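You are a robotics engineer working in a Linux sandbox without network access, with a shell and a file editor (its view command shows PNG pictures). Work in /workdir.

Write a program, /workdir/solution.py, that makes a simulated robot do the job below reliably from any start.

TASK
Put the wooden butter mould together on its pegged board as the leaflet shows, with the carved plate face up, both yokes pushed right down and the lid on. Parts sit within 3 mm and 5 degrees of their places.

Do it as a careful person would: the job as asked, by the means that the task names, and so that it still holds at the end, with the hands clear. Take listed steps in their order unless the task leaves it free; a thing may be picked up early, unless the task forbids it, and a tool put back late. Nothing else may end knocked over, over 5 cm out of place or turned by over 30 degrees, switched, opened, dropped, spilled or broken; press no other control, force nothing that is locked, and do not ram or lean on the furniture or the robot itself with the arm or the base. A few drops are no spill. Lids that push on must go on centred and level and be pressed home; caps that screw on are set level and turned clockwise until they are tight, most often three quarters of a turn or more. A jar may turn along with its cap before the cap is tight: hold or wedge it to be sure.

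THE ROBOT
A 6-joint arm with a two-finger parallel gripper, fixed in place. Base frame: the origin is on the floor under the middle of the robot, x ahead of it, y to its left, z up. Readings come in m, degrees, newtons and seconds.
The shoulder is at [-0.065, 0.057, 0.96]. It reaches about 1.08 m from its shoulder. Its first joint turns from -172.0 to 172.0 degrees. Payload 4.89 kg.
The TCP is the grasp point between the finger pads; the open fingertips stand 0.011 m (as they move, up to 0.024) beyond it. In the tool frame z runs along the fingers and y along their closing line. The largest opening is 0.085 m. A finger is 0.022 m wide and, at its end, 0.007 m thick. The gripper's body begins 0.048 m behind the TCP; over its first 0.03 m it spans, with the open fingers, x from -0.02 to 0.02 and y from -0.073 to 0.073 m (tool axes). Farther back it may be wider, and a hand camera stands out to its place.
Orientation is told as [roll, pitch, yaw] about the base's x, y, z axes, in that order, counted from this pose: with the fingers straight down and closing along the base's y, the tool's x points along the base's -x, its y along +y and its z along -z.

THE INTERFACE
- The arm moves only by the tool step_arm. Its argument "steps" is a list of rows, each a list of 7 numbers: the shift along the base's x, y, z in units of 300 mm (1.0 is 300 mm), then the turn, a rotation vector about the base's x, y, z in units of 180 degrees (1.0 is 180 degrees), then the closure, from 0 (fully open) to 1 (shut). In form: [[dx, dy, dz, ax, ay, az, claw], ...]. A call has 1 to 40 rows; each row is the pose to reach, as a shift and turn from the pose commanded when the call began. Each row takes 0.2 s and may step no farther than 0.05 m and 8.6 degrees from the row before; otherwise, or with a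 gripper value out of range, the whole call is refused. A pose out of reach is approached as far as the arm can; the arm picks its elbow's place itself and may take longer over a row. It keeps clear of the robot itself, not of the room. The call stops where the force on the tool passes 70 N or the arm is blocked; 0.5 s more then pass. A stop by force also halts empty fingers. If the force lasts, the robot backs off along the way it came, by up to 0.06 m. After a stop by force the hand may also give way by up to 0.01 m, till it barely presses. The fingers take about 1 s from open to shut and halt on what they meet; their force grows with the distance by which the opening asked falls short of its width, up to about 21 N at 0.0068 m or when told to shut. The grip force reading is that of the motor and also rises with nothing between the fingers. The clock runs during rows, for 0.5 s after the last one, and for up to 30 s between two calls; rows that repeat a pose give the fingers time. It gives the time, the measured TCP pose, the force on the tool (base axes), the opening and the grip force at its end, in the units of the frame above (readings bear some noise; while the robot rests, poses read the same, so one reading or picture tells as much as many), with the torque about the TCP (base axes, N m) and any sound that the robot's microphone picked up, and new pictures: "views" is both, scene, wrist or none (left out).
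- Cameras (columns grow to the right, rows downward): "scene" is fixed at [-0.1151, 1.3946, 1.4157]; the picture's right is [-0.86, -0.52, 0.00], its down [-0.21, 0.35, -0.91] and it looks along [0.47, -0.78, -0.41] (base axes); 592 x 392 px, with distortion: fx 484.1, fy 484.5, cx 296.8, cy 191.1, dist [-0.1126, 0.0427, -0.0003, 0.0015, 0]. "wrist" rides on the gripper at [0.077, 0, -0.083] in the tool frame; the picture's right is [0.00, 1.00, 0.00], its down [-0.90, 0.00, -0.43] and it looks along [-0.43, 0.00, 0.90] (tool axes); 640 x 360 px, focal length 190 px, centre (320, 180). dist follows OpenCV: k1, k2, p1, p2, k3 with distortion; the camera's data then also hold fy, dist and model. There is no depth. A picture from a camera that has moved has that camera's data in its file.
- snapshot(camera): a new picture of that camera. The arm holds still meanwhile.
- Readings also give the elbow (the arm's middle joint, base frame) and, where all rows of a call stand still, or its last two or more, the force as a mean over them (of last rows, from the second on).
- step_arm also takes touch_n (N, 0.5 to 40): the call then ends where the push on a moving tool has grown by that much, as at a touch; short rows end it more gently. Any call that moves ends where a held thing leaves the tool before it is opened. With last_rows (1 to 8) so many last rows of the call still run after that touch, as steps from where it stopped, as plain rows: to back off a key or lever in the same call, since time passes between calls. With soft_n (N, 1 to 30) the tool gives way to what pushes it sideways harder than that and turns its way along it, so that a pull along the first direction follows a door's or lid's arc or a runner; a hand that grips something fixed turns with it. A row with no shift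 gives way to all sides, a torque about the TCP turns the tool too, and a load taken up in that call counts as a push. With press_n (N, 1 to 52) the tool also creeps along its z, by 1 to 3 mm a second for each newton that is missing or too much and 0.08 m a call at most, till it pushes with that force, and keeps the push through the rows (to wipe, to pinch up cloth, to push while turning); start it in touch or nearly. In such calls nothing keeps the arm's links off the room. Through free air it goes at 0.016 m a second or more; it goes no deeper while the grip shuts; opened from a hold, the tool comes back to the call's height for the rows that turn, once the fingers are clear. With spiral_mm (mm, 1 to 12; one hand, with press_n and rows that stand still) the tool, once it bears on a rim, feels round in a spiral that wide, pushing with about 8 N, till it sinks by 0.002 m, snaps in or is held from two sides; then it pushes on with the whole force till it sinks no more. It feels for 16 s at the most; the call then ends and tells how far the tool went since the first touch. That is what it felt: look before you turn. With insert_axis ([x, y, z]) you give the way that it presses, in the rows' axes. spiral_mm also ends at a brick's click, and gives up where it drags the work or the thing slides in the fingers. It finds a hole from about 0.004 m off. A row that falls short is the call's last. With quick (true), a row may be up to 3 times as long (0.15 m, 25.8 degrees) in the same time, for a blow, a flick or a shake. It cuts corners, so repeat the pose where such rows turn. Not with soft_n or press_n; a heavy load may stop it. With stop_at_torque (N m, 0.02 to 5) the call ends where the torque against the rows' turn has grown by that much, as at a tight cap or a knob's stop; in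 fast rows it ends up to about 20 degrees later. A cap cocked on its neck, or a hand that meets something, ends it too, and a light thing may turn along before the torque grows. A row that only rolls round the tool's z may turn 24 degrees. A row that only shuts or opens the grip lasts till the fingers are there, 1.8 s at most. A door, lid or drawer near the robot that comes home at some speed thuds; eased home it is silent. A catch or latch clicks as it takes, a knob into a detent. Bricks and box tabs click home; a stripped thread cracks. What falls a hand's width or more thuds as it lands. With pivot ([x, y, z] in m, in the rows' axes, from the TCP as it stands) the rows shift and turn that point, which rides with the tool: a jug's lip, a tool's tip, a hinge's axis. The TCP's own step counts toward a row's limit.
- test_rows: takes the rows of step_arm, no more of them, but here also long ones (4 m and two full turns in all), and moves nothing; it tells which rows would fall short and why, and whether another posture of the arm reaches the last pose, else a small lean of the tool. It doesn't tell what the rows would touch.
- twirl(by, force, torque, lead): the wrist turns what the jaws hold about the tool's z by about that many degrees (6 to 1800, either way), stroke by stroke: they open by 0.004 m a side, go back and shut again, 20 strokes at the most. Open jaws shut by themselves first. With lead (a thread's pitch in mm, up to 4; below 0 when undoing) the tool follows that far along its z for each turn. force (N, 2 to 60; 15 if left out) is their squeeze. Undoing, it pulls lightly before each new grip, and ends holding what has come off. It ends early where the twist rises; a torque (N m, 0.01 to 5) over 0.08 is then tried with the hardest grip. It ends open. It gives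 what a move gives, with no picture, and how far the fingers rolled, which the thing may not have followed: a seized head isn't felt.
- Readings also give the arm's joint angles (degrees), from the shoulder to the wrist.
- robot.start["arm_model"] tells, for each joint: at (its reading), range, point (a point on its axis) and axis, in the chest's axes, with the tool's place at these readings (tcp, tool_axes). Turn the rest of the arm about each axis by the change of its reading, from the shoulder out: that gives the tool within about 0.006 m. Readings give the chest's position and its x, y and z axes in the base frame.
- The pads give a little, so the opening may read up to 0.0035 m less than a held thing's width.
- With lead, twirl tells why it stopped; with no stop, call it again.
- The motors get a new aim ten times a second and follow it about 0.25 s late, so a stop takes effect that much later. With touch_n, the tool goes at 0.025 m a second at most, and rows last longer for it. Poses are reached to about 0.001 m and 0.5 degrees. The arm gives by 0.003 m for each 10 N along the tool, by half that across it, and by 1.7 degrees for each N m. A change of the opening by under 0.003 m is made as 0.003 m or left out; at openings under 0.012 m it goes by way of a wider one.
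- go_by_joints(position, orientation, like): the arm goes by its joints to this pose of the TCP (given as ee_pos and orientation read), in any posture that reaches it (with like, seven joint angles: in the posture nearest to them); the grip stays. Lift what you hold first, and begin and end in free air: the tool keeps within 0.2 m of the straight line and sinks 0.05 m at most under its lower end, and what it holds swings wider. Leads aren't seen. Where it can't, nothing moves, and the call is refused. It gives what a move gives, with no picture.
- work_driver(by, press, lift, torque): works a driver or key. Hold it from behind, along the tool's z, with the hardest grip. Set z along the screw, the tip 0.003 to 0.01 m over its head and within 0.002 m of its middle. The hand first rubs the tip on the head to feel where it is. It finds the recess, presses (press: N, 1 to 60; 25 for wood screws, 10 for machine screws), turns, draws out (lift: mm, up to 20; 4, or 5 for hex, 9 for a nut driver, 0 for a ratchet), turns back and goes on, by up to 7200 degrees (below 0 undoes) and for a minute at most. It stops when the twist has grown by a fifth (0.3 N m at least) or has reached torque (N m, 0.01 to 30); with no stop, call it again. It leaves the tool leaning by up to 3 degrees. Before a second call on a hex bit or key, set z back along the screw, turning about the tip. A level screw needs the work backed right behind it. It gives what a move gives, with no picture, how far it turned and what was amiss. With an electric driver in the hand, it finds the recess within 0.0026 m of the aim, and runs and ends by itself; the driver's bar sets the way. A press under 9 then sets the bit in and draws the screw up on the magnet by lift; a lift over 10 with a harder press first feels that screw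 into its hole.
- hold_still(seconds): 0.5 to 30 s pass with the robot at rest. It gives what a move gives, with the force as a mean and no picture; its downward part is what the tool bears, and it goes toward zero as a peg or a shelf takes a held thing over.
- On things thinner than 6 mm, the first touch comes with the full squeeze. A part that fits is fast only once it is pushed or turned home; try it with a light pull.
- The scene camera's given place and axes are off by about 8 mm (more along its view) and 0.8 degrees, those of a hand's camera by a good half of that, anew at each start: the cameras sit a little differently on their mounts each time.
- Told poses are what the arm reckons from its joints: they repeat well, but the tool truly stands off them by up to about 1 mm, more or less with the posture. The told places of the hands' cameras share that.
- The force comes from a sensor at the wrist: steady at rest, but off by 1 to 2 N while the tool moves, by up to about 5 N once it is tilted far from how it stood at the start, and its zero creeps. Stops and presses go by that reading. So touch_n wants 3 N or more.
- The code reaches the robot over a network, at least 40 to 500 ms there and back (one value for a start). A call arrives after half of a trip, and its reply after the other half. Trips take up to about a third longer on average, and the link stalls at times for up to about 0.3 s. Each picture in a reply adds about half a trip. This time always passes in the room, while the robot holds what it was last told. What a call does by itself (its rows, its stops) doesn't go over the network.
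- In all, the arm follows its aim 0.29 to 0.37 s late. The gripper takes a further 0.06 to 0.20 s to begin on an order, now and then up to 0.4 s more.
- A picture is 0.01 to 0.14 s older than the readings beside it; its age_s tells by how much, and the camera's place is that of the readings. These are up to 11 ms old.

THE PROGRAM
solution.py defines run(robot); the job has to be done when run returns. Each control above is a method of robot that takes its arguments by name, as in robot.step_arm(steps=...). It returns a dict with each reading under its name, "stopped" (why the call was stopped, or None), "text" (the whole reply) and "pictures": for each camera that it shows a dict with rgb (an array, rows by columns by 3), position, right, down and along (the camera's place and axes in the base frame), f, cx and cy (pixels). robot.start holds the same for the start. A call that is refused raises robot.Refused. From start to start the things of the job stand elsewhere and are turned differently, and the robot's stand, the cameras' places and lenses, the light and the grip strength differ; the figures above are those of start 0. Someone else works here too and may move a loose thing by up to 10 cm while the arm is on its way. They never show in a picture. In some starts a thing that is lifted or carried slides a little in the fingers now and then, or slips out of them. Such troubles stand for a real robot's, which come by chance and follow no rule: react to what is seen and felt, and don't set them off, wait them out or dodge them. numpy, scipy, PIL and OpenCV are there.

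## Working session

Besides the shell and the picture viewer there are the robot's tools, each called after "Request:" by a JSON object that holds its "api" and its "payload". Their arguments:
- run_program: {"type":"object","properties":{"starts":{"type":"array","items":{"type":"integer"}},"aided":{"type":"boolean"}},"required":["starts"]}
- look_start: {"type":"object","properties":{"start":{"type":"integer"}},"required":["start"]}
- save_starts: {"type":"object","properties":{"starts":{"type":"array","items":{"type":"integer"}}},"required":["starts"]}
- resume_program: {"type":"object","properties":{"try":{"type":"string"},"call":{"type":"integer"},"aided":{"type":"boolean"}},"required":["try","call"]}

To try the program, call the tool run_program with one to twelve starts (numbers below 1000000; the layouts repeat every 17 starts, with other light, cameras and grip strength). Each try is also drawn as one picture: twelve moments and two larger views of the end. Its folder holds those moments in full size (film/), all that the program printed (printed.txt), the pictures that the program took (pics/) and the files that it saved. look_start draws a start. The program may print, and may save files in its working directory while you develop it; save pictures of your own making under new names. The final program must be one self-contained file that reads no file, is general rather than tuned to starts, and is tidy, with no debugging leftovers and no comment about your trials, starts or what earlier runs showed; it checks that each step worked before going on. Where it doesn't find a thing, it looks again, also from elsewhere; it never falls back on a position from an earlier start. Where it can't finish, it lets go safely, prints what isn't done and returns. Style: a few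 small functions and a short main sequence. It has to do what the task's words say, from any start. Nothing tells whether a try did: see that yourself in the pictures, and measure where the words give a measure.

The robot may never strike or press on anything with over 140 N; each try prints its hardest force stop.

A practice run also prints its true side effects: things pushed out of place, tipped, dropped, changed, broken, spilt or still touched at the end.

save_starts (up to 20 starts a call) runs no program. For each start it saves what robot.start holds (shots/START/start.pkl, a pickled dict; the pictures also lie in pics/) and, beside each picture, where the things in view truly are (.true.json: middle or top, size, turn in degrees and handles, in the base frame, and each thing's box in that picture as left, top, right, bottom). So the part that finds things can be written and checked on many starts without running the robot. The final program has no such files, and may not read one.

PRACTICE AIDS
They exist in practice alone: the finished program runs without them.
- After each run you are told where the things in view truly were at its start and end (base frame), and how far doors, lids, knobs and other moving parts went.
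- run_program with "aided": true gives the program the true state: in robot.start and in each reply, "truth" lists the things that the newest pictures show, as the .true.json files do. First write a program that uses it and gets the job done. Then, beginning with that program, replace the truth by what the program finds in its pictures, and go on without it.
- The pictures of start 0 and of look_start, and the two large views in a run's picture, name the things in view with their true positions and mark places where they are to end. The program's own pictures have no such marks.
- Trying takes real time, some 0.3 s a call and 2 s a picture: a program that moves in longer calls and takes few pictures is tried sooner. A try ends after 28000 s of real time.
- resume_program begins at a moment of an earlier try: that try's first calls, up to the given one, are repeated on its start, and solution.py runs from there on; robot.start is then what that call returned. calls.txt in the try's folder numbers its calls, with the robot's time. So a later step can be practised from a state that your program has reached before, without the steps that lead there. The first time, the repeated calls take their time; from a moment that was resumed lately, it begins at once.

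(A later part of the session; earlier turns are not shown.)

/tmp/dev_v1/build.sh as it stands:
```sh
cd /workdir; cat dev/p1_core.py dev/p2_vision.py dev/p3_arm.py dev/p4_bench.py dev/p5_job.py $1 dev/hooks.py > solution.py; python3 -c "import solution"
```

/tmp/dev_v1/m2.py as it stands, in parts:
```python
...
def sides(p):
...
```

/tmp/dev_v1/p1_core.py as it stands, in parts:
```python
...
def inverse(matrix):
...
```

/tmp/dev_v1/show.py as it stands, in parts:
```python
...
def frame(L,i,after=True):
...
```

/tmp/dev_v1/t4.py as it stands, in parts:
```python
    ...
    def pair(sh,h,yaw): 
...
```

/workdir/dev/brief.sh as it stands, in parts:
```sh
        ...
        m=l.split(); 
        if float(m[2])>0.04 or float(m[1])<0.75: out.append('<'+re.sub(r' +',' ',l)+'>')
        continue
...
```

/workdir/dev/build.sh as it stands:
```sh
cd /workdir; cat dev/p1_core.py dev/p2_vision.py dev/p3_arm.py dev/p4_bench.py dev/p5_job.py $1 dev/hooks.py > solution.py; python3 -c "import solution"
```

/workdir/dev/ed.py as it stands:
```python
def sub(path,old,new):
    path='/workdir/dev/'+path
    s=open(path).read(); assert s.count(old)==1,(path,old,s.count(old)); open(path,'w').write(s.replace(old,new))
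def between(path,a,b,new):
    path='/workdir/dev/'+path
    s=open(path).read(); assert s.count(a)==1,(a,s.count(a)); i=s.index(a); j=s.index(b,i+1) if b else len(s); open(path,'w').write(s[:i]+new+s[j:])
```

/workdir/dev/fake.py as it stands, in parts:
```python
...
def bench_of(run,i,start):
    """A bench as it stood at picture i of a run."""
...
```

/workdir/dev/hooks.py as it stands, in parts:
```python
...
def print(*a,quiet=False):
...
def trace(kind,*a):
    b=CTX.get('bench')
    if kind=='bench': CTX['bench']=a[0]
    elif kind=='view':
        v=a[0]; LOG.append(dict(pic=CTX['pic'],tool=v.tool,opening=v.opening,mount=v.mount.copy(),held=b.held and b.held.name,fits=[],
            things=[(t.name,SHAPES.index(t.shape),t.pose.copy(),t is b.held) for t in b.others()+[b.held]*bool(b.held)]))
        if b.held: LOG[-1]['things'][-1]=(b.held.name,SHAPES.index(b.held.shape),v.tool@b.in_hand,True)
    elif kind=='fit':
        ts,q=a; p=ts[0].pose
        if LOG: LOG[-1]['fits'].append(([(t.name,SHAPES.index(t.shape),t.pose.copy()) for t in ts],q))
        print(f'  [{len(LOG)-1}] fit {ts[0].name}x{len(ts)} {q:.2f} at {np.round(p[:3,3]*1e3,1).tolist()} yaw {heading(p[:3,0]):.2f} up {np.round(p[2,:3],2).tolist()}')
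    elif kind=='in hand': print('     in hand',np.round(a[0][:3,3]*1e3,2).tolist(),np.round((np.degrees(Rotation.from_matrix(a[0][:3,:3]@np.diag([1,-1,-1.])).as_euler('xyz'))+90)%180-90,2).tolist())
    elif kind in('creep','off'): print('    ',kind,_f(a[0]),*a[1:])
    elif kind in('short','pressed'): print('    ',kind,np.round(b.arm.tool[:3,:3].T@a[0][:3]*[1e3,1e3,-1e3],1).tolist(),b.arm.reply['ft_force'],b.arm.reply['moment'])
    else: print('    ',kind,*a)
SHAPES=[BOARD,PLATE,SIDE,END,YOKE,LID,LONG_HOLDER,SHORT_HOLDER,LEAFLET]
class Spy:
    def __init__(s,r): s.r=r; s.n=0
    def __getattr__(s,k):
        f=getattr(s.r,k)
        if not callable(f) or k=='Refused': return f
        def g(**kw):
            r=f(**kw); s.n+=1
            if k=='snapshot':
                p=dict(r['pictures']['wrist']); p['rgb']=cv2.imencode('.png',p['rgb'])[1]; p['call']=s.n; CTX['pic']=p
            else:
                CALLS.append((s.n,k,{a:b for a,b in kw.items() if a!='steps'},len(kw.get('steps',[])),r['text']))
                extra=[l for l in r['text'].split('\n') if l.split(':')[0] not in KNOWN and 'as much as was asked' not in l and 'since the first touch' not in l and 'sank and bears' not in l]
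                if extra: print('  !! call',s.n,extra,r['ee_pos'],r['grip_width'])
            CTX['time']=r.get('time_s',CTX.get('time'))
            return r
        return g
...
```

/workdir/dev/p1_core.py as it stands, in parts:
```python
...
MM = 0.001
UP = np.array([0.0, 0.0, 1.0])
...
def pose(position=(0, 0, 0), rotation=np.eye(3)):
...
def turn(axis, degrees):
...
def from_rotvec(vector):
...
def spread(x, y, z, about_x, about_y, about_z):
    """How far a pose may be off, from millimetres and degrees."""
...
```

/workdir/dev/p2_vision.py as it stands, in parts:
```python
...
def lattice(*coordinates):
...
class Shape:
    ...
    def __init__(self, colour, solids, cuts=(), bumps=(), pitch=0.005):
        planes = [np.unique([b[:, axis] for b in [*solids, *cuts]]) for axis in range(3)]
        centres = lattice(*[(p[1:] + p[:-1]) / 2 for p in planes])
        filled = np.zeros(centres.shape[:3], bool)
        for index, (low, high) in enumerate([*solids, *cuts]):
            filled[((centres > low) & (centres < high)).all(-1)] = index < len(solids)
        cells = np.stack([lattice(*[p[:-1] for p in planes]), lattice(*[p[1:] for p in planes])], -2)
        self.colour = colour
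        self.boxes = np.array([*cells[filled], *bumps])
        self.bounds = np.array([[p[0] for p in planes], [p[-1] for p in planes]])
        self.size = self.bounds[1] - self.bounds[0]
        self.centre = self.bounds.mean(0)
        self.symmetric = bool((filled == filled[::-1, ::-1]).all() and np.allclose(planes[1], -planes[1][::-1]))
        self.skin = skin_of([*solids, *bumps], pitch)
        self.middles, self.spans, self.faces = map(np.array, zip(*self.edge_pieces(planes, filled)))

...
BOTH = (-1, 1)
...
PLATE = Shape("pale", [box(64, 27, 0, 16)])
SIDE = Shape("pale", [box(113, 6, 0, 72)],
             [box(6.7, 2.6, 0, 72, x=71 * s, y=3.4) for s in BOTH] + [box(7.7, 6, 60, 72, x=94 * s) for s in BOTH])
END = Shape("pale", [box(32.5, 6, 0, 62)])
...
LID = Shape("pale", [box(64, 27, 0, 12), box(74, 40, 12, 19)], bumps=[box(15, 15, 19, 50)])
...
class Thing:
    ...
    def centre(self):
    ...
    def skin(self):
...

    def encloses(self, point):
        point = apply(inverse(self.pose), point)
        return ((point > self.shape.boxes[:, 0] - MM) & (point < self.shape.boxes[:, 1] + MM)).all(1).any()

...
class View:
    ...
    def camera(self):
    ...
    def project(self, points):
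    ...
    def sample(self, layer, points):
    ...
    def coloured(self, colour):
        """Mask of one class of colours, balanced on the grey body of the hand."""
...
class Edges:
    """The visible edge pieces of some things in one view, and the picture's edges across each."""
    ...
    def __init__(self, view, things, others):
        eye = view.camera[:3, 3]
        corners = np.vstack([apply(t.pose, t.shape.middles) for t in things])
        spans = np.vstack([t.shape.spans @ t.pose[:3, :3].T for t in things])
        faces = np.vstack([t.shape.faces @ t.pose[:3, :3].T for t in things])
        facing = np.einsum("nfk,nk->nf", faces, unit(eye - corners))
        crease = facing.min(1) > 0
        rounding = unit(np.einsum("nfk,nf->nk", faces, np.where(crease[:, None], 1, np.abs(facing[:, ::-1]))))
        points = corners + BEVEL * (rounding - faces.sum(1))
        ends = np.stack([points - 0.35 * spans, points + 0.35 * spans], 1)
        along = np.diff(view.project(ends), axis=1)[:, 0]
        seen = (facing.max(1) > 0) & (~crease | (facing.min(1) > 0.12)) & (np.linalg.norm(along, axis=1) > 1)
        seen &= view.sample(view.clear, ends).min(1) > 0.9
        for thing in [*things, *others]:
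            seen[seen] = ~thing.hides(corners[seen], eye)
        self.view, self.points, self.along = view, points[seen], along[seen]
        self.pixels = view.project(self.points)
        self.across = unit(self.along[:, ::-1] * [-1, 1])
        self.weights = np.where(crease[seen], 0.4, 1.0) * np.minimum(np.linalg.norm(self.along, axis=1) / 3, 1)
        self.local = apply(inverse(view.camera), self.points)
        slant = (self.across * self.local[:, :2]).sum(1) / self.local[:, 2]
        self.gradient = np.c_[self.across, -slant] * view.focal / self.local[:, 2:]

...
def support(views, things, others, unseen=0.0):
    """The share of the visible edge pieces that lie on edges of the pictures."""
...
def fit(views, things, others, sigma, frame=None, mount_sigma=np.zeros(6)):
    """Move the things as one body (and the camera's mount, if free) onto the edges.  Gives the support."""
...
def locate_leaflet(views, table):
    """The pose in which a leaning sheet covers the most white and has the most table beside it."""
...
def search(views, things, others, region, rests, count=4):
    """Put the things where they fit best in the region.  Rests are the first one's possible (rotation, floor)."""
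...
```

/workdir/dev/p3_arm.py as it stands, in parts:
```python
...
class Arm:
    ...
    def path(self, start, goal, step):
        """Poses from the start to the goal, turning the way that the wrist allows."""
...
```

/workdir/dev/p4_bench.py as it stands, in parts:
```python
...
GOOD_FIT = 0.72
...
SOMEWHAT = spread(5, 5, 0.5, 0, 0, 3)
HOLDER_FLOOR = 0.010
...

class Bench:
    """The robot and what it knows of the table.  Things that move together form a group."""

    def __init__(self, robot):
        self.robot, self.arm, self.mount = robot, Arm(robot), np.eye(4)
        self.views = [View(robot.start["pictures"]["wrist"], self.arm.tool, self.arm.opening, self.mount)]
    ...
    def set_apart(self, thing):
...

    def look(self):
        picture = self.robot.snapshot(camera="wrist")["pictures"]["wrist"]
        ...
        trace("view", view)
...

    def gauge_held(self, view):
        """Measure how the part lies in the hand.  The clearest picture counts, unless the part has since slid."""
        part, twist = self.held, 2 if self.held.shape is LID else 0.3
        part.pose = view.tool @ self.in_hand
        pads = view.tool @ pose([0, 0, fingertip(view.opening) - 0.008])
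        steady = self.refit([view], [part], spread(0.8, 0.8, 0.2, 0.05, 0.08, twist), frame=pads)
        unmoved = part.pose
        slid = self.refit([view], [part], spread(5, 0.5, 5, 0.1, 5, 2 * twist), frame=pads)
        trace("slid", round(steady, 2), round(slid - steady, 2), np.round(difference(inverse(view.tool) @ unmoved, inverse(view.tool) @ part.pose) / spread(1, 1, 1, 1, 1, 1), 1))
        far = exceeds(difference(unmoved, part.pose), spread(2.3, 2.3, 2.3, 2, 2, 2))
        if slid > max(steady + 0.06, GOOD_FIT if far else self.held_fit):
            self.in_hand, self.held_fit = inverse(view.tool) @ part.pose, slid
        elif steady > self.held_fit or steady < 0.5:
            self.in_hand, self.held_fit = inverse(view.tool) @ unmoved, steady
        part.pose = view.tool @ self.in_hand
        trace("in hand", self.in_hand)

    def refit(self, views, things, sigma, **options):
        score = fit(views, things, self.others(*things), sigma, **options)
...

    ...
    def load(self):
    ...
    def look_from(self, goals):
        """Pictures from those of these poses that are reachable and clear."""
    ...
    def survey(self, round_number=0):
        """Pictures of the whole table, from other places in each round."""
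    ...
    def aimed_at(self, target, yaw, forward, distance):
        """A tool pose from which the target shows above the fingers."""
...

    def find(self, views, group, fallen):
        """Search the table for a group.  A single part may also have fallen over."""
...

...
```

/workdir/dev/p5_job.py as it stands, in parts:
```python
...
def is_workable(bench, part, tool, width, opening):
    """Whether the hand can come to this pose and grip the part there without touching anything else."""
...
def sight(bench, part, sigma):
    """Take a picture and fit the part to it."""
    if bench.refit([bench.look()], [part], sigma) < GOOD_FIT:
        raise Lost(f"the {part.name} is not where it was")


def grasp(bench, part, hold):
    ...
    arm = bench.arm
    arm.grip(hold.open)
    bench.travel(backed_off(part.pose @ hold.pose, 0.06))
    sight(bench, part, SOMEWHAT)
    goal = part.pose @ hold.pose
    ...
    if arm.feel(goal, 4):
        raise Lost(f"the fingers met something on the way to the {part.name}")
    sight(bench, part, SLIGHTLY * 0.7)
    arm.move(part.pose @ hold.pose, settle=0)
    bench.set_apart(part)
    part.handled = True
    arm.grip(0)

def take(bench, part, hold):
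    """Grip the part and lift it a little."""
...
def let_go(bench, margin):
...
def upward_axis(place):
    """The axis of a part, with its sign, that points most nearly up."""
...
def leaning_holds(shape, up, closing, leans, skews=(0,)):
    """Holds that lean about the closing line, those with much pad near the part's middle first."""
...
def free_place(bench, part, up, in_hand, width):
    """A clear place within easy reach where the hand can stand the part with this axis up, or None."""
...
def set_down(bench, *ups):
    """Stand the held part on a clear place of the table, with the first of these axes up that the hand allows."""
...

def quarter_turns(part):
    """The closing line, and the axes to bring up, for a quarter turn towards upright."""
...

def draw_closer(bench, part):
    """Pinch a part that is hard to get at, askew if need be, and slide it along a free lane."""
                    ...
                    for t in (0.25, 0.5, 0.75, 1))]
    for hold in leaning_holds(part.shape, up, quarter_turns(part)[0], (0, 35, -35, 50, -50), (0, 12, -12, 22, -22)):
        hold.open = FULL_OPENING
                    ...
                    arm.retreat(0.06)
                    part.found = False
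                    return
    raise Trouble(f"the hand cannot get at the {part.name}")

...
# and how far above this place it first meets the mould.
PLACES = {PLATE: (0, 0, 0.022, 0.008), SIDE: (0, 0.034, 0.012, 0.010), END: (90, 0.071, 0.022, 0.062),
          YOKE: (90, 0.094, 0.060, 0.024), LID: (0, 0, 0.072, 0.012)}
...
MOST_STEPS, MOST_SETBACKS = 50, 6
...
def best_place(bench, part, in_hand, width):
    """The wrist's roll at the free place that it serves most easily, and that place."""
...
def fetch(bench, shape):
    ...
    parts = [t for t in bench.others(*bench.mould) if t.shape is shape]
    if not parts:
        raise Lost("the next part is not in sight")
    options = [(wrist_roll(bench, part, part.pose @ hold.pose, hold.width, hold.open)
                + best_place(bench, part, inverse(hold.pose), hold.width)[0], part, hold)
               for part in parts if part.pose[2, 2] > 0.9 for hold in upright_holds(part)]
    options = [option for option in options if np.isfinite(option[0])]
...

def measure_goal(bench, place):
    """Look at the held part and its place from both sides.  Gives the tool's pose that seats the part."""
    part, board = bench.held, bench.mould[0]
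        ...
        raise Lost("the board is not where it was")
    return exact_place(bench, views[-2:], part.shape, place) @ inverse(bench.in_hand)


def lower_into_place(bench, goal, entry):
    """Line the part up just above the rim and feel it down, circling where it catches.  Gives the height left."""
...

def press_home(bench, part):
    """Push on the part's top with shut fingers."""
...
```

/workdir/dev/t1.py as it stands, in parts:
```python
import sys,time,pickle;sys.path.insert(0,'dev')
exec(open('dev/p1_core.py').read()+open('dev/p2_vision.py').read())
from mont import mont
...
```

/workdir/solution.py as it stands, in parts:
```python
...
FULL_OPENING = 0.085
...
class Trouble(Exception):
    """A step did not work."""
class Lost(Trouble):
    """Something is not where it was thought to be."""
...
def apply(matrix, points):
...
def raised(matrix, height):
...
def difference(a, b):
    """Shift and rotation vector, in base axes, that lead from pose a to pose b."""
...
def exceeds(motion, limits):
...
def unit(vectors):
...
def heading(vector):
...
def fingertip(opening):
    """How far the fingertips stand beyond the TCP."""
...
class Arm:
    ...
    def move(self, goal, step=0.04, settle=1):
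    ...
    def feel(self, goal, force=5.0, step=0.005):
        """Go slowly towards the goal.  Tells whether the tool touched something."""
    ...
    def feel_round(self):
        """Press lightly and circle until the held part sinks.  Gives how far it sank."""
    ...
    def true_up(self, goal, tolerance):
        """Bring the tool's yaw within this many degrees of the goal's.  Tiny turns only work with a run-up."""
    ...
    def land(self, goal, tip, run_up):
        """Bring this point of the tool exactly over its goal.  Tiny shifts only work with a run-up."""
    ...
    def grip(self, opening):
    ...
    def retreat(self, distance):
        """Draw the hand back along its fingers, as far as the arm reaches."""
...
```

```bash
cd /workdir && git init -q . 2>/dev/null; cp -r dev /tmp/dev_019; python3 - <<'E'
import sys; sys.path.insert(0,'dev')
from ed import *
sub('p1_core.py','''        self.colour = colour
''','''        self.colour, self.main_box = colour, solids[-1]
''')
sub('p2_vision.py','''        seen = (facing.max(1) > 0) & (~crease | (facing.min(1) > 0.12)) & (np.linalg.norm(along, axis=1) > 1)
''','''        grazed = facing.min(1) < np.minimum(0.6 * np.linalg.norm(eye - corners, axis=1), 0.12)
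        seen = (facing.max(1) > 0) & ~(crease & grazed) & (np.linalg.norm(along, axis=1) > 1)
''')
open('dev/p2_vision.py','a').write('''

# ---------------------------------------------------------------- searching for a part that lies anyhow

CORNERS = lattice(BOTH, BOTH, BOTH).reshape(-1, 3)
BOX_EDGES = np.array([(a, b) for a, b in itertools.combinations(range(8), 2) if (CORNERS[a] != CORNERS[b]).sum() == 1])


class StrayEdges:
    """The edges in a view that no known thing explains, sorted into eight directions."""

    def __init__(self, view, others, colour):
        slope = cv2.Sobel(view.image, -1, 1, 0) + 1j * cv2.Sobel(view.image, -1, 0, 1)
        slope = np.sqrt((slope ** 2).sum(2))
        stray = cv2.Canny(slope.real.astype(np.int16), slope.imag.astype(np.int16), 40, 80, L2gradient=True)
        known = Edges(view, others, [])
        lines = known.pixels[:, None] + 0.75 * np.array(BOTH)[:, None] * known.along[:, None]
        cv2.polylines(stray, list(lines.round().astype(np.int32)), False, 0, 2)
        aligned = [np.abs(np.sin(np.angle(slope) - k * np.pi / 8)) > np.cos(0.33) for k in range(8)]
        self.distances = np.array([cv2.distanceTransform((stray * view.clear * a == 0).astype(np.uint8), cv2.DIST_L2, 3)
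                                   for a in aligned])
        self.view, self.filled = view, view.coloured("red" if colour == "red" else "wood")

    def rate(self, centres, rotations, half, blur):
        """How well boxes in these poses match the edges, to within blur pixels, and the colour."""
        view, (height, width) = self.view, self.filled.shape
        merit = np.where(view.clear > 0, 1 / (1 + (self.distances / blur) ** 2), 0.25)
        corners = view.project(centres[:, None] + (CORNERS * half) @ rotations.transpose(0, 2, 1))
        corners = corners.clip(0, np.float32([width - 1, height - 1]))
        start, run = corners[:, BOX_EDGES[:, 0]], np.diff(corners[:, BOX_EDGES], axis=2)[:, :, 0]
        direction = np.round(np.arctan2(run[..., 1], run[..., 0]) * 8 / np.pi).astype(int) % 8
        along = [(start + t * run + 0.5).astype(int) for t in (0.1, 0.3, 0.5, 0.7, 0.9)]
        hits = np.mean([merit[direction, p[..., 1], p[..., 0]] for p in along], axis=0)
        eye, outward = np.einsum("nk,nkj->nj", view.camera[:3, 3] - centres, rotations), CORNERS[BOX_EDGES].mean(1)
        weights = np.array([0, 1, 0.4])[(eye[:, None] * outward > half).sum(2)] * np.sqrt((outward == 0) @ half)
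        inner = (0.7 * corners + 0.3 * corners.mean(1, keepdims=True) + 0.5).astype(int)
        filled = np.where(view.clear > 0, self.filled, 0.5)[inner[..., 1], inner[..., 0]]
        return (hits * weights).sum(1) / (weights.sum(1) + 1e-9) + 0.4 * filled.mean(1)


def random_rests(spot, reach, half, count, rng):
    """Centres and rotations of boxes that lie or lean round a spot on the table, or on top of other things."""
    stands = np.array([np.eye(3), turn("x", 90), turn("y", 90)])[rng.choice(3, count, p=half ** -1 / (half ** -1).sum())]
    tilts = rng.normal(size=(count, 3)) * rng.choice([0, 0.15, 0.6], (count, 1))
    rotations = from_rotvec(np.outer(rng.uniform(0, 2 * np.pi, count), UP)) @ from_rotvec(tilts) @ stands
    heights = np.abs(rotations[:, 2]) @ half + rng.uniform(-0.06, 0.09, count).clip(0)
    return spot + np.c_[rng.normal(size=(count, 2)) * reach, heights], rotations


def likely_boxes(views, shape, others, spot, reach):
    """Poses of the shape's main box on stray edges: many random ones climb uphill, and the best go on."""
    half, rng = np.diff(shape.main_box, axis=0)[0] / 2, np.random.default_rng()
    strays = [StrayEdges(view, others, shape.colour) for view in views]
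    levers = np.sqrt((half ** 2).sum() - half ** 2)

    def rate(centres, rotations, blur):
        sunk = np.maximum(spot[2] - 2 * MM + np.abs(rotations[:, 2]) @ half - centres[:, 2], 0)
        return np.mean([s.rate(centres, rotations, half, blur) for s in strays], axis=0) - 20 * sunk

    centres, rotations = random_rests(spot, reach, half, 100000, rng)
    for count, blur in ((2400, 6), (900, 4), (300, 2.5), (100, 1.5)):
        scores = rate(centres, rotations, blur)
        best = np.argsort(-scores)[:count]
        centres, rotations, scores = centres[best], rotations[best], scores[best]
        for _ in range(50):
            strides = rng.normal(size=(count, 6)) * (rng.random((count, 6)) < 0.4) * blur * 1.2 * MM
            moved = centres + np.einsum("njk,nk->nj", rotations, strides[:, :3])
            turned = rotations @ from_rotvec(strides[:, 3:] / levers)
            tried = rate(moved, turned, blur)
            better = tried > scores
            centres[better], rotations[better], scores[better] = moved[better], turned[better], tried[better]
    boxes, extents = [], np.hstack([centres, np.abs(rotations * half).reshape(-1, 9)])
    for index in np.argsort(-scores):
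        if all(np.abs(extents[index] - extents[other]).max() > 2 * MM for other in boxes):
            boxes.append(index)
    trace("boxes", np.round(scores[boxes[:5]], 2))
    return [pose(centres[index], rotations[index]) for index in boxes[:4]]


def search_anyhow(views, part, others, spot, reach):
    """Put the part where it fits best round the spot, however it is tilted.  Gives the support."""
    shape, best = part.shape, (0.0, part.pose)
    flips = [np.eye(3), turn("x", 180), turn("y", 180), turn("z", 180)][:2 if shape.symmetric else 4]
    guesses = [place @ pose(rotation=flip) @ pose(-shape.main_box.mean(0))
               for place in likely_boxes(views, shape, others, spot, reach) for flip in flips]
    for part.pose in [part.pose, *guesses]:
        score = fit(views, [part], others, spread(2, 2, 2, 2, 2, 2), frame=part.pose @ pose(shape.centre))
        if score > best[0] and not any(other.encloses(part.centre) for other in others if other.name != "holder"):
            best = score, part.pose
    part.pose = best[1]
    return best[0]
''')
E
sh dev/build.sh; cat dev/t1.py | head -60
cat > dev/h1.py <<'E'
import sys,time;sys.path.insert(0,'dev')
from fake import *
from t1 import draw,mont
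def test(run,pic,ks,shape,spot,name='x'):
    b,view,L=bench_of(run,pic,int(run.split('start')[1])%17); V=[view(k) for k in ks]
    others=[t for t in b.others() if not(t.shape is shape and np.linalg.norm(t.centre[:2]-spot[:2])<0.02)]
    part=Thing(name,shape,pose([0,0,2.])); t0=time.time()
    q=search_anyhow(V,part,others,np.r_[spot[:2],b.table.height],0.05)
    print(run,round(q,2),np.round(part.centre*1e3,1),np.round(part.pose[2,:3],2),round(time.time()-t0,1),S.OUT[-1])
    return V,part,others
if __name__=='__main__':
    V,part,others=test('019_start32',78,range(70,76),END,np.array([0.5625,0.518,0]))
    V,part,others=test('019_start30',62,range(56,62),SIDE,np.array([0.615,0.279,0]))
E
grep -n -e Setback -e ' end' runs/019_start32/trace.txt | sed -n '1,200p' | awk -F'fit' '{print $0}' | cut -c1-110 | sed -n '14,40p'
```

```text
import sys,time,pickle;sys.path.insert(0,'dev')
exec(open('dev/p1_core.py').read()+open('dev/p2_vision.py').read())
from mont import mont
SH={'mould board':BOARD,'carved plate':PLATE,'long mould side':SIDE,'short mould end':END,'locking yoke':YOKE,'mould lid':LID}
def load(s,run='006'):
    D=pickle.load(open(f'runs/{run}_start{s}/log.pkl','rb'))
    for l in D['log']: l['pic']['rgb']=cv2.imdecode(l['pic']['rgb'],1)
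    things=[]
    for t in D['truth']:
        if t['name'] in SH:
            x=Thing(t['name'],SH[t['name']]); x.pose=pose([*t['centre'][:2],t['foot_top_z'][0]],turn('z',t['yaw']+(90 if t['size'][0]<t['size'][1] else 0))); x.true=x.pose.copy(); things.append(x)
    for nm,sh in (('long mould side',LONG_HOLDER),('short mould end',SHORT_HOLDER)):
        a,b=[t for t in things if t.name==nm]; h=Thing('holder',sh); h.pose=pose((a.pose[:3,3]+b.pose[:3,3])/2-[0,0,.01],a.pose[:3,:3]@turn('z',90*(sh is SHORT_HOLDER))); h.true=h.pose.copy(); things.append(h)
    return D['log'],things
def draw(v,things,others,sc=2):
    im=v.image[...,2::-1]*(0.6+0.4*v.clear[...,None]); im=cv2.resize(im.clip(0,255).astype(np.uint8),None,fx=sc,fy=sc,interpolation=cv2.INTER_CUBIC)
    e=Edges(v,things,others)
    if len(e.points):
        o,st,w=gather([e],4); q=(st*np.exp(-(o/1.4)**4)).max(1)
        for p,a,k in zip(e.pixels,e.along,q):
            cv2.line(im,tuple((((p-a/3+.5)*sc-.5)*16).astype(int)),tuple((((p+a/3+.5)*sc-.5)*16).astype(int)),(255,0,0) if k>.5 else (0,0,255),1,cv2.LINE_AA,4)
    return im
def fmt(d): return str(np.r_[d[:3]*1e3,np.degrees(d[3:])].round(2).tolist())
def calibrated(log,things):
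    mount=np.eye(4); mk=lambda tag:[View(l['pic'],l['tool'],l['opening'],mount) for l in log if l['tag']==tag]
    b=things[0]; V=mk('cal')
    s1=fit(V,[b],things[1:],spread(5,5,3,0,0,1),mount_sigma=spread(4,4,6,.5,.5,.5))
    V=mk('cal')+mk('survey'); s2=fit(V,[b],things[1:],spread(1,1,1,0,0,.5),mount_sigma=spread(1,1,1,.3,.3,.3))
    return mount,mk,(s1,s2)
if __name__=='__main__':
  ims=[]
  for s in range(9):
    log,things=load(s); t0=time.time(); mount,mk,sup=calibrated(log,things)
    print(s,np.round(sup,2),'mount',fmt(difference(np.eye(4),mount)),'board',fmt(difference(things[0].true,things[0].pose)),round(time.time()-t0,1))
    out=''
    for l in log:
        if l['tag'] in SH:
            v=View(l['pic'],l['tool'],l['opening'],mount); t=min([t for t in things if t.name==l['tag']],key=lambda t:np.linalg.norm(t.centre[:2]-l['tool'][:2,3]))
            t.pose=nudge(np.zeros(6))@t.pose@nudge(spread(4,-4,0,0,0,3))
            o=[x for x in things if x is not t]; q=fit([v],[t],o,spread(5,5,0.3,0,0,4)); d=difference(t.true,t.pose)
            out+=f" {t.name[-4:]} {q:.2f} {d[0]*1e3:.1f},{d[1]*1e3:.1f},{np.degrees(d[5]):.1f} |"
            if s==2 and len(ims)<4: ims.append(draw(v,[t],o,1.4))
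    print('   ',out)
  cv2.imwrite('m0.png',mont(ims,2))
141:  [62] fit endx1 0.98 at [411.9, 284.4, 898.1] yaw -158.78 up [0.0, 0.0, 1.0]
144:  [63] fit endx1 0.86 at [399.9, 370.7, 868.9] yaw -158.78 up [-0.0, 0.0, 1.0]
145:  [63] fit endx1 0.83 at [400.2, 370.8, 867.9] yaw -158.78 up [0.0, 0.0, 1.0]
148:  [64] fit endx1 0.86 at [381.8, 416.7, 869.2] yaw -158.77 up [-0.0, 0.0, 1.0]
149:  [64] fit endx1 0.87 at [382.1, 416.8, 868.3] yaw -158.79 up [0.0, 0.0, 1.0]
168:  [66] fit endx1 0.97 at [371.6, 385.2, 761.8] yaw -158.77 up [0.01, -0.0, 1.0]
170:  [67] fit endx1 0.21 at [335.7, 368.5, 739.8] yaw 108.02 up [-0.0, 0.0, 1.0]
171:Setback: the end is not where it was.
178:  [73] fit endx1 0.60 at [339.1, 368.9, 739.8] yaw 111.63 up [-0.0, 0.0, 1.0]
179:  [73] fit endx1 0.59 at [570.9, 502.9, 749.2] yaw 24.51 up [-0.0, -0.0, 1.0]
186:  [79] fit endx1 0.62 at [570.6, 502.8, 749.8] yaw 24.52 up [0.0, 0.0, 1.0]
193:  [85] fit endx1 0.61 at [570.0, 502.9, 749.7] yaw 24.43 up [0.0, 0.0, 1.0]
197:  [87] fit endx1 0.95 at [372.1, 385.2, 761.7] yaw -158.71 up [0.01, -0.0, 1.0]
199:Setback: the next part is not in sight.
206:  [93] fit endx1 0.58 at [570.6, 503.1, 749.4] yaw 24.53 up [0.0, -0.0, 1.0]
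213:  [99] fit endx1 0.60 at [570.6, 502.8, 749.7] yaw 24.03 up [0.0, 0.0, 1.0]
220:  [105] fit endx1 0.59 at [570.1, 502.9, 749.7] yaw 24.07 up [0.0, 0.0, 1.0]
224:  [107] fit endx1 0.97 at [371.7, 385.1, 761.3] yaw -158.68 up [0.01, -0.0, 1.0]
226:Setback: the next part is not in sight.
233:  [113] fit endx1 0.61 at [570.6, 502.9, 749.3] yaw 24.32 up [-0.0, -0.0, 1.0]
240:  [119] fit endx1 0.59 at [570.8, 502.9, 749.6] yaw 24.26 up [0.0, -0.0, 1.0]
247:  [125] fit endx1 0.60 at [569.7, 502.9, 749.7] yaw 24.43 up [0.0, 0.0, 1.0]
251:  [127] fit endx1 0.97 at [371.4, 384.9, 761.7] yaw -158.67 up [0.01, -0.0, 1.0]
253:Setback: the next part is not in sight.
260:  [133] fit endx1 0.60 at [570.7, 502.8, 749.2] yaw 24.28 up [-0.0, 0.0, 1.0]
267:  [139] fit endx1 0.61 at [570.5, 502.6, 749.7] yaw 24.15 up [0.0, -0.0, 1.0]
274:  [145] fit endx1 0.60 at [570.0, 502.8, 749.7] yaw 24.09 up [0.0, -0.0, 1.0]Traceback (most recent call last):
  File "<stdin>", line 3, in <module>
  File "/workdir/dev/ed.py", line 3, in sub
    s=open(path).read(); assert s.count(old)==1,(path,old,s.count(old)); open(path,'w').write(s.replace(old,new))
                                ^^^^^^^^^^^^^^^
AssertionError: ('/workdir/dev/p1_core.py', '        self.colour = colour\n', 0)
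```

```bash
cd /workdir; rm -rf .git; d=$(ls -dt /tmp/bash_jobs.$UID/* | sed -n 2p); ls $d; grep -l StrayEdges -r /tmp/bash_jobs.$UID 2>/dev/null | head
```

```text
dev
m0.png
m1.png
pics
runs
shots
solution.py
start0
trace.txt
z.png
```

```bash
cd /workdir && python3 - <<'E'
import sys; sys.path.insert(0,'dev')
from ed import *
sub('p2_vision.py','''        self.colour = colour
''','''        self.colour, self.main_box = colour, solids[-1]
''')
sub('p2_vision.py','''        seen = (facing.max(1) > 0) & (~crease | (facing.min(1) > 0.12)) & (np.linalg.norm(along, axis=1) > 1)
''','''        grazed = facing.min(1) < np.minimum(0.6 * np.linalg.norm(eye - corners, axis=1), 0.12)
        seen = (facing.max(1) > 0) & ~(crease & grazed) & (np.linalg.norm(along, axis=1) > 1)
''')
E
cat >> dev/p2_vision.py <<'E'


# ---------------------------------------------------------------- searching for a part that lies anyhow

CORNERS = lattice(BOTH, BOTH, BOTH).reshape(-1, 3)
BOX_EDGES = np.array([(a, b) for a, b in itertools.combinations(range(8), 2) if (CORNERS[a] != CORNERS[b]).sum() == 1])


class StrayEdges:
    """The edges in a view that no known thing explains, sorted into eight directions."""

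    def __init__(self, view, others, colour):
        slope = cv2.Sobel(view.image, -1, 1, 0) + 1j * cv2.Sobel(view.image, -1, 0, 1)
        slope = np.sqrt((slope ** 2).sum(2))
        stray = cv2.Canny(slope.real.astype(np.int16), slope.imag.astype(np.int16), 40, 80, L2gradient=True)
        known = Edges(view, others, [])
        lines = known.pixels[:, None] + 0.75 * np.array(BOTH)[:, None] * known.along[:, None]
        cv2.polylines(stray, list(lines.round().astype(np.int32)), False, 0, 2)
        aligned = [np.abs(np.sin(np.angle(slope) - k * np.pi / 8)) > np.cos(0.33) for k in range(8)]
        self.distances = np.array([cv2.distanceTransform((stray * view.clear * a == 0).astype(np.uint8), cv2.DIST_L2, 3)
                                   for a in aligned])
        self.view, self.filled = view, np.where(view.clear, view.coloured("red" if colour == "red" else "wood"), 0.5)

    def rate(self, centres, rotations, half, blur):
        """How well boxes in these poses match the edges, to within blur pixels, and the colour."""
        view, (height, width) = self.view, self.filled.shape
        corners = view.project(centres[:, None] + (CORNERS * half) @ rotations.transpose(0, 2, 1))
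        corners = corners.clip(0, np.float32([width - 1, height - 1]))
        start, run = corners[:, BOX_EDGES[:, 0]], np.diff(corners[:, BOX_EDGES], axis=2)[:, :, 0]
        direction = np.round(np.arctan2(run[..., 1], run[..., 0]) * 8 / np.pi).astype(int) % 8
        x, y = np.array([start + t * run + 0.5 for t in (0.1, 0.3, 0.5, 0.7, 0.9)], int).transpose(3, 0, 1, 2)
        hits = np.where(view.clear[y, x], 1 / (1 + (self.distances[direction, y, x] / blur) ** 2), 0.25).mean(0)
        eye, outward = np.einsum("nk,nkj->nj", view.camera[:3, 3] - centres, rotations), CORNERS[BOX_EDGES].mean(1)
        weights = np.array([0, 1, 0.4])[(eye[:, None] * outward > half).sum(2)] * np.sqrt((outward == 0) @ half)
        x, y = (0.7 * corners + 0.3 * corners.mean(1, keepdims=True) + 0.5).astype(int).T
        return (hits * weights).sum(1) / (weights.sum(1) + 1e-9) + 0.4 * self.filled[y, x].mean(0)


def random_rests(spot, reach, half, count, rng):
    """Centres and rotations of boxes that lie or lean round a spot on the table, or on top of other things."""
    odds = 1 / half[::-1] / (1 / half).sum()
    stands = np.array([np.eye(3), turn("x", 90), turn("y", 90)])[rng.choice(3, count, p=odds)]
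    tilts = rng.normal(size=(count, 3)) * rng.choice([0, 0.15, 0.6], (count, 1))
    rotations = from_rotvec(np.outer(rng.uniform(0, 2 * np.pi, count), UP)) @ from_rotvec(tilts) @ stands
    heights = np.abs(rotations[:, 2]) @ half + rng.uniform(-0.06, 0.09, count).clip(0)
    return spot + np.c_[rng.normal(size=(count, 2)) * reach, heights], rotations


def likely_boxes(views, shape, others, spot, reach):
    """Poses of the shape's main box on stray edges: many random ones climb uphill, and the best go on."""
    half, rng = np.diff(shape.main_box, axis=0)[0] / 2, np.random.default_rng()
    strays = [StrayEdges(view, others, shape.colour) for view in views]
    levers = np.sqrt((half ** 2).sum() - half ** 2)

    def rate(centres, rotations, blur):
        sunk = np.maximum(spot[2] - 2 * MM + np.abs(rotations[:, 2]) @ half - centres[:, 2], 0)
        return np.mean([s.rate(centres, rotations, half, blur) for s in strays], axis=0) - 20 * sunk

    centres, rotations = random_rests(spot, reach, half, 100000, rng)
    for count, blur in ((2400, 6), (900, 4), (300, 2.5), (100, 1.5)):
        scores = rate(centres, rotations, blur)
        best = np.argsort(-scores)[:count]
        centres, rotations, scores = centres[best], rotations[best], scores[best]
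        for _ in range(50):
            strides = rng.normal(size=(count, 6)) * (rng.random((count, 6)) < 0.4) * blur * 1.2 * MM
            moved = centres + np.einsum("njk,nk->nj", rotations, strides[:, :3])
            turned = rotations @ from_rotvec(strides[:, 3:] / levers)
            tried = rate(moved, turned, blur)
            better = tried > scores
            centres[better], rotations[better], scores[better] = moved[better], turned[better], tried[better]
    boxes, extents = [], np.hstack([centres, np.abs(rotations * half).reshape(-1, 9)])
    for index in np.argsort(-scores):
        if all(np.abs(extents[index] - extents[other]).max() > 2 * MM for other in boxes):
            boxes.append(index)
    trace("boxes", np.round(scores[boxes[:5]], 2))
    return [pose(centres[index], rotations[index]) for index in boxes[:4]]


def search_anyhow(views, part, others, spot, reach):
    """Put the part where it fits best round the spot, however it is tilted.  Gives the support."""
    shape, best = part.shape, (0.0, part.pose)
    flips = [np.eye(3), turn("x", 180), turn("z", 180), turn("y", 180)][:2 if shape.symmetric else 4]
    guesses = [place @ pose(rotation=flip) @ pose(-shape.main_box.mean(0))
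               for place in likely_boxes(views, shape, others, spot, reach) for flip in flips]
    for part.pose in [part.pose, *guesses]:
        score = fit(views, [part], others, spread(2, 2, 2, 2, 2, 2), frame=part.pose @ pose(shape.centre))
        if score > best[0] and not any(other.encloses(part.centre) for other in others if other.name != "holder"):
            best = score, part.pose
    part.pose = best[1]
    return best[0]
E
sh dev/build.sh; sed -i 's/78,range(70,76)/73,range(68,74)/' dev/h1.py; python3 dev/h1.py
```

```text
019_start32 0.89 [567.  511.4 780.7] [-0.01  0.33 -0.94] 4.4      boxes [1.12 1.08 1.08 1.07 1.06]
019_start30 0.93 [614.1 278.9 792.4] [0.05 0.01 1.  ] 6.6      boxes [0.91 0.9  0.9  0.89 0.89]
```

```bash
cd /workdir && python3 - <<'E'
import sys; sys.path.insert(0,'dev')
from ed import *
sub('p2_vision.py','''    flips = [np.eye(3), turn("x", 180), turn("z", 180), turn("y", 180)][:2 if shape.symmetric else 4]
    guesses = [place @ pose(rotation=flip) @ pose(-shape.main_box.mean(0))
               for place in likely_boxes(views, shape, others, spot, reach) for flip in flips]
''','''    flips = [np.eye(3), turn("y", 90 if shape is END else 180), turn("z", 180), turn("x", 180)]
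    guesses = [place @ pose(rotation=flip) @ pose(-shape.main_box.mean(0))
               for place in likely_boxes(views, shape, others, spot, reach) for flip in flips[:4 - 2 * shape.symmetric]]
''')
open('dev/p2_vision.py','a').write('''

def is_reversed(views, part):
    """Whether an end or the plate, whose outlines look alike both ways up, is modelled the wrong way up."""
    if part.shape is not PLATE:
        return part.shape is END and part.pose[2, 2] < 0
    facing = [unit(apply(inverse(part.pose), view.camera[:3, 3]) - PLATE.centre)[2] for view in views]
    view, slant = max(zip(views, facing), key=lambda pair: abs(pair[1]))
    face = apply(part.pose, lattice(np.arange(-38, 39), np.arange(-14, 15), [16 * (slant > 0)])[:, :, 0] * MM)
    shades = view.sample(view.image, face)[view.sample(view.clear, face) > 0.9][:, 1]
    if abs(slant) < 0.4 or len(shades) < 800:
        return False
    carved = np.percentile(shades, 6) < 0.8 * np.percentile(shades, 70)
    trace("carving", round(np.percentile(shades, 6) / np.percentile(shades, 70), 2), round(slant, 2))
    return carved != (slant > 0)
''')
sub('p2_vision.py','''    def encloses(self, point):''','''    def reverse(self):
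        self.pose = self.pose @ pose(UP * self.shape.size, turn("y", 180))

    def encloses(self, point):''')

between('p4_bench.py','    def gauge_held(','    def refit(','''    def gauge_held(self, view):
        """Measure how the part lies in the hand.  The clearest picture counts, unless the part has since slid."""
        part, twist, fits = self.held, 2 if self.held.shape is LID else 0.3, []
        pads = view.tool @ pose([0, 0, fingertip(view.opening) - 0.008])
        part.pose = view.tool @ self.in_hand
        for sigma in ((0.8, 0.8, 0.2, 0.05, 0.08, twist), (1, 0.5, 5, 0.05, 0.2, twist), (5, 0.5, 5, 0.1, 5, 2 * twist)):
            score = self.refit([view], [part], spread(*sigma), frame=pads)
            fits.append((score - 0.05 * len(fits), score, part.pose))
        (_, steady, unmoved), (_, score, place) = fits[0], max(fits, key=lambda f: f[0])
        trace("slid", *[round(f[1], 2) for f in fits], np.round(difference(inverse(view.tool) @ unmoved, inverse(view.tool) @ place) / spread(1, 1, 1, 1, 1, 1), 1))
        if exceeds(difference(unmoved, place), spread(2, 2, 2, 2, 2, 2)) and score > GOOD_FIT or score > self.held_fit:
            self.in_hand, self.held_fit = inverse(view.tool) @ place, score
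        elif steady < 0.5:
            self.held_fit = steady
        part.pose = view.tool @ self.in_hand
        trace("in hand", self.in_hand)

''')
sub('p4_bench.py','''    def look(self):''','''    def lose(self, part):
        self.set_apart(part)
        part.found, part.handled = False, True

    def look(self):''')
between('p4_bench.py','    def find(self, views, group, fallen):','','''    def find(self, views, group):
        """Search the table for a group that stands or lies level.  A part that was handled may have fallen over."""
        lead, height = group[0], self.table.height
        in_holder = lead.shape in (SIDE, END)
        rests = [(np.eye(3), height + HOLDER_FLOOR)] * in_holder
        if len(group) == 1 or not in_holder:
            rests += [(np.eye(3), height)]
        if lead.handled:
            rests += [(turn(axis, angle), height) for axis, angle in (("x", 90), ("x", -90), ("y", 90), ("x", 180))]
        score = search(views, group, self.others(*group), self.table.corners(), rests)
        trace("fit", group, score)
        return score

    def look_round(self, views, part):
        """Search for a part round its last place, from close by.  Gives the support and the pose."""
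        spot = np.r_[part.centre[:2], self.table.height]
        azimuth = heading(self.arm.outward(spot)) - 12
        views = sorted(views, key=lambda view: np.linalg.norm(view.camera[:3, 3] - spot))[:2] + self.look_from(
            self.aimed_at(spot + 0.04 * UP, azimuth + yaw, 20, 0.26) for yaw in (-120, -40, 40, 120))
        score = search_anyhow(views, part, self.others(part), spot, 0.05)
        if is_reversed(views, part):
            part.reverse()
        trace("hunted", part, score)
        return score, part.pose

    def hunt(self, views, part):
        """Search for a part that has slipped or been pushed: round its last place first, then all over the table."""
        last, finds = part.pose, [self.look_round(views, part)]
        if finds[0][0] < 0.85 and self.find(views, [part]) > 0.6:
            finds.append(self.look_round(views, part))
        score, place = max(finds, key=lambda pair: pair[0])
        part.found = score > GOOD_FIT
        part.pose = place if part.found else last

    def take_stock(self, views=None):
        """Check where all things are, and search for those that are new or have moved."""
        for round_number in range(3):
            views = views if views and not round_number else self.survey(round_number)
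            self.leaflet.pose = locate_leaflet(views, self.table)
            known = [group for group in self.groups if group[0].found and group[0] is not self.held]
            for group in known:
                self.refit(views, group, SOMEWHAT)
            for part in [group[0] for group in self.groups if group[0].handled and not group[0].found]:
                self.hunt(views, part)
            for group in known:
                mark(group, support(views, group, self.others(*group)) > GOOD_FIT)
            for group in [group for group in self.groups if not (group[0].handled or group[0].found)]:
                mark(group, self.find(views, group) > GOOD_FIT)
            if all(group[0].found for group in self.groups):
                return
''')
sub('p4_bench.py','''class Bench:''','''def mark(group, found):
    for thing in group:
        thing.found = found


class Bench:''')

sub('p5_job.py','''    if bench.refit([bench.look()], [part], sigma) < GOOD_FIT:
        raise Lost(f"the {part.name} is not where it was")
''','''    views = [bench.look()]
    if bench.refit(views, [part], sigma) < GOOD_FIT or (part.shape is PLATE and is_reversed(views, part)):
        bench.lose(part)
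        raise Lost(f"the {part.name} does not lie as it did")
''')
sub('p5_job.py','''        raise Lost(f"the fingers met something on the way to the {part.name}")
''','''        bench.lose(part)
        raise Lost(f"the fingers met something on the way to the {part.name}")
''')
sub('p5_job.py','''        arm.grip(hold.open)
        raise Lost(f"the fingers missed''','''        arm.grip(hold.open)
        bench.lose(part)
        raise Lost(f"the fingers missed''')
between('p5_job.py','def quarter_turns(part):','def draw_closer(','''def handlings(part):
    """Closing lines, each with an axis to bring up: first for a quarter turn towards upright, then for no turn."""
    up, size, (x, y, z) = upward_axis(part.pose), part.shape.size, np.eye(3)
    if up[1]:
        turns = [(x, z)] if size[0] < 0.075 else [(z, x), (z, -x)]
    else:
        turns = [(y, x), (y, -x)] if up[2] < 0 else [(y, z)] * bool(up[0])
    return turns + [(axis, up) for axis in (y, z, x) if not axis @ up and axis @ size < 0.082]


def rearrange(bench, part):
    """Carry the part to a clear place, turning it a quarter towards upright if it has fallen over."""
    up = upward_axis(part.pose)
    for closing, new_up in handlings(part):
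        way = np.cross(closing, up) @ new_up
        leans = way * np.array([45, 35, 55]) if way else np.array([0, 15, -15, 30, -30, 45, -45])
        for hold in itertools.islice(leaning_holds(part.shape, up, closing, leans), 400):
            if (is_workable(bench, part, part.pose @ hold.pose, hold.width, hold.open)
                    and free_place(bench, part, new_up, inverse(hold.pose), hold.width) is not None):
                trace("rearrange", part.name, up, closing, new_up)
                take(bench, part, hold)
                set_down(bench, new_up)
                return True
    return False


''')
sub('p5_job.py','quarter_turns(part)[0]','handlings(part)[0][0]')
sub('p5_job.py','''                    part.found = False
                    return
    raise Trouble(f"the hand cannot get''','''                    part.pose, part.found = pose(lane) @ part.pose, False
                    return
    raise Trouble(f"the hand cannot get''')
sub('p5_job.py','SIDE: (0, 0.034, 0.012, 0.010)','SIDE: (0, 0.034, 0.012, 0.026)')
sub('p5_job.py','''    if not parts:
        raise Lost("the next part is not in sight")
''','''    parts = [part for part in parts if part.handled] or parts
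    if not parts:
        raise Lost("the next part is not in sight")
''')
sub('p5_job.py','part.pose[2, 2] > 0.9','part.pose[2, 2] > 0.6')
between('p5_job.py','def lower_into_place(','def press_home(','''def lower_into_place(bench, place, entry):
    """Line the part up just above the rim and feel it down, circling where it catches.  Gives the height left."""
    arm, goal = bench.arm, place @ inverse(bench.in_hand)
    run_up = 0.003 * (goal[:3, 0] + goal[:3, 1] + UP)

    def height():
        return apply(arm.tool, bench.in_hand[:3, 3])[2] - place[2, 3]

    arm.move(raised(goal, entry + 0.022), step=0.015)
    arm.true_up(goal, np.degrees(0.45 * MM / bench.held.shape.size[0]))
    if arm.feel(pose(goal[:3, 3] + run_up + UP * (entry + 0.004), arm.aim[:3, :3]), 4):
        return height()
    arm.land(raised(goal, entry + 0.003), bench.in_hand[:3, 3], run_up)
    arm.feel(raised(arm.aim, -height() - 0.004), 4, step=0.0022)
    trace("short", difference(goal, arm.tool))
    for _ in range(3):
        if 0.002 < height() < 0.009:
            bench.look()
        if height() < 0.002 or arm.feel_round() < 0.002:
            break
    trace("short", difference(goal, arm.tool))
    return height()


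def seat(bench):
    """Bring the held part to its place and put it in."""
    arm, part = bench.arm, bench.held
    entry = PLACES[part.shape][3]
    for _ in range(2):
        roll, place = best_place(bench, part, bench.in_hand, arm.opening)
        if not np.isfinite(roll):
            raise Trouble(f"the hand cannot bring the {part.name} to its place")
        if lower_into_place(bench, measure_place(bench, place), entry) < 0.003:
            let_go(bench, 0.008)
            part.pose = bench.mould[0].pose @ place
            bench.groups.remove([part])
            bench.mould.append(part)
            return
        arm.retreat(entry + 0.02)
    raise Trouble(f"the {part.name} does not go in")


''')
sub('p5_job.py','''def measure_goal(bench, place):
    """Look at the held part and its place from both sides.  Gives the tool's pose that seats the part."""''','''def measure_place(bench, place):
    """Look at the held part and its place from both sides.  Gives that place in the base frame."""''')
sub('p5_job.py',"part.shape, place) @ inverse(bench.in_hand)\n\n\ndef lower","part.shape, place)\n\n\ndef lower")
sub('p5_job.py','''            bench.set_apart(part)
            part.found = False
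            raise Lost(f"the {part.name} does not sit right")''','''            bench.lose(part)
            raise Lost(f"the {part.name} does not sit right")''')

sub('hooks.py','''    elif kind=='in hand':''','''    elif kind=='hunted':
        t,q=a; trace('fit',[t],q); T=[x for x in CTX.get('truth',[]) if t.name.split()[-1] in x['name'] and 'holder' not in x['name']]
        c=apply(t.pose,(t.shape.skin.min(0)+t.shape.skin.max(0))/2)
        print(f'     HUNTED [{len(LOG)-1}] {t.name} {q:.2f} at {np.round(c*1e3).tolist()} up {np.round(t.pose[2,:3],2).tolist()} off',min([round(np.linalg.norm(np.array(x['centre'])-c)*1e3,1) for x in T] or [None]))
    elif kind=='in hand':''')
sub('hooks.py','''            r=f(**kw); s.n+=1
''','''            b=CTX.get('bench'); fall=False
            if DROPS and k=='step_arm' and b and b.held:
                t=b.held
                if not hasattr(t,'fuse'): t.fuse=RNG.choice([1,2,2,2,2,3,4,5]) if RNG.random()<DROPS.get(t.name,0) else -1
                fall=t.fuse==0; t.fuse-=1
                if fall:
                    rows=kw['steps']; i=RNG.integers(len(rows)); rows=(rows+rows[-1:]*3)[:i+3]
                    kw=dict(steps=rows[:i]+[x[:6]+[max(0.0,1-(b.arm.opening+0.012)/FULL_OPENING)] for x in rows[i:]])
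            r=f(**kw); s.n+=1
            if fall: r=dict(r,stopped=f'practice drop of {t.name} at {r["ee_pos"]}')
            if k=='snapshot' and 'truth' in r: CTX['truth']=r['truth']
''')
sub('hooks.py','''class Spy:''','''DROPS={}; RNG=np.random.default_rng()
class Spy:''')
E
cat > dev/drops.sh <<'E'
sh dev/build.sh; echo "DROPS=$1; MOST_SETBACKS=14; MOST_STEPS=70" >> solution.py
E
sed -i 's/if float(m\[2\])>0.04 or float(m\[1\])<0.75/if float(m[2])-float(m[1])>0.04 or float(m[3])-float(m[1])>0.09 or float(m[1])<0.72/' dev/brief.sh
cat > dev/g1.py <<'E'
import sys;sys.path.insert(0,'dev')
from fake import *
import glob,re
for d in sorted(glob.glob('runs/01[459]_*')):
    run=d[5:]; L=pickle.load(open(d+'/log.pkl','rb')); b=None; out=[]
    for i,l in enumerate(L):
        if not l['held']: b=None; continue
        nb,view,_=bench_of(run,i,int(run.split('start')[1])%17)
        if b is not None: nb.in_hand,nb.held_fit=b.in_hand,b.held_fit
        first=b is None; b=nb; before=b.in_hand; S.OUT.clear(); b.gauge_held(view(i))
        dd=difference(before,b.in_hand)/spread(1,1,1,1,1,1)
        if np.abs(dd[[0,2,4]]).max()>(1.8 if first else 1.0) or b.held_fit<0.8: out.append(f"{i} {l['held']} {[x for x in S.OUT if 'slid' in x][0].split('[')[0].split()[1:]} {dd.round(1)[[0,2,4,5]]}")
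    print(run,' | '.join(out).replace("'",""),flush=True)
E
sh dev/build.sh; nproc; time python3 dev/g1.py
```

```text
2Traceback (most recent call last):
  File "/workdir/dev/g1.py", line 13, in <module>
    print(run,' | '.join(out).replace("'",""),flush=True)
    ~~~~~^^^^^^^^^^^^^^^^^^^^^^^^^^^^^^^^^^^^^^^^^^^^^^^^
TypeError: print() got an unexpected keyword argument 'flush'

real	0m6.661s
user	0m9.982s
sys	0m0.698s
```

```bash
cd /workdir && sed -i 's/print(run,\(.*\),flush=True)/S._print(run,\1)/' dev/g1.py && time python3 dev/g1.py
```

```text
014_start18 33 long side [0.69, 0.82, 0.86] [ 0.1  5.  -0.  -0.1] | 79 lid [0.69, 0.84, 0.94] [ 0.6 -2.5  1.5  0.3]
014_start19 
014_start22 67 lid [0.76, 0.93, 0.94] [-0.   1.4 -0.1  0.2]
014_start23 
015_start24 
015_start25 
015_start26 
015_start27 38 end [0.81, 0.83, 0.93] [-2.3  1.2 -0.6 -0. ] | 46 end [0.63, 0.74, 0.81] [-1.4  4.5 -0.3 -0. ] | 59 yoke [0.72, 0.95, 0.95] [-1.3  5.5  0.   0.4] | 66 lid [0.77, 0.76, 0.81] [-0.1  0.  -0.  -0.1] | 67 lid [0.71, 0.7, 0.8] [0. 0. 0. 0.] | 68 lid [0.7, 0.7, 0.78] [0. 0. 0. 0.]
015_start28 29 long side [0.72, 0.87, 0.83] [-0.5 -3.4  0.  -0.1]
019_start29 66 lid [0.68, 0.8, 0.91] [-0.3  1.4 -1.1 -0.1]
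019_start30 17 plate [0.58, 0.94, 0.93] [ 0.9  2.4 -0.1 -0. ] | 26 long side [0.61, 0.75, 0.78] [-0.4  4.6 -0.   0.2] | 28 long side [0.68, 0.77, 0.81] [ 0.3  3.1 -0.  -0.1] | 29 long side [0.79, 0.78, 0.79] [ 0.1 -0.   0.  -0.1] | 30 long side [0.79, 0.78, 0.82] [0. 0. 0. 0.] | 31 long side [0.81, 0.8, 0.91] [-3.9 -0.  -3.5  0.2]
019_start31 
019_start32 
019_start33 26 long side [0.68, 0.84, 0.85] [-0.2  4.9 -0.   0. ] | 49 end [0.75, 0.85, 0.87] [-1.   3.7 -0.  -0. ] | 75 yoke [0.0, 0.0, 0.0] [0. 0. 0. 0.]
019_start37 
019_start42 26 long side [0.79, 0.84, 0.87] [ 0.3  2.5 -0.   0.2] | 31 long side [0.74, 0.92, 0.91] [-0.1  5.8  0.   0.1] | 50 yoke [0.78, 0.94, 0.95] [-0.   5.   0.  -0.1]
real	1m26.091s
user	2m14.573s
sys	0m5.874s
```

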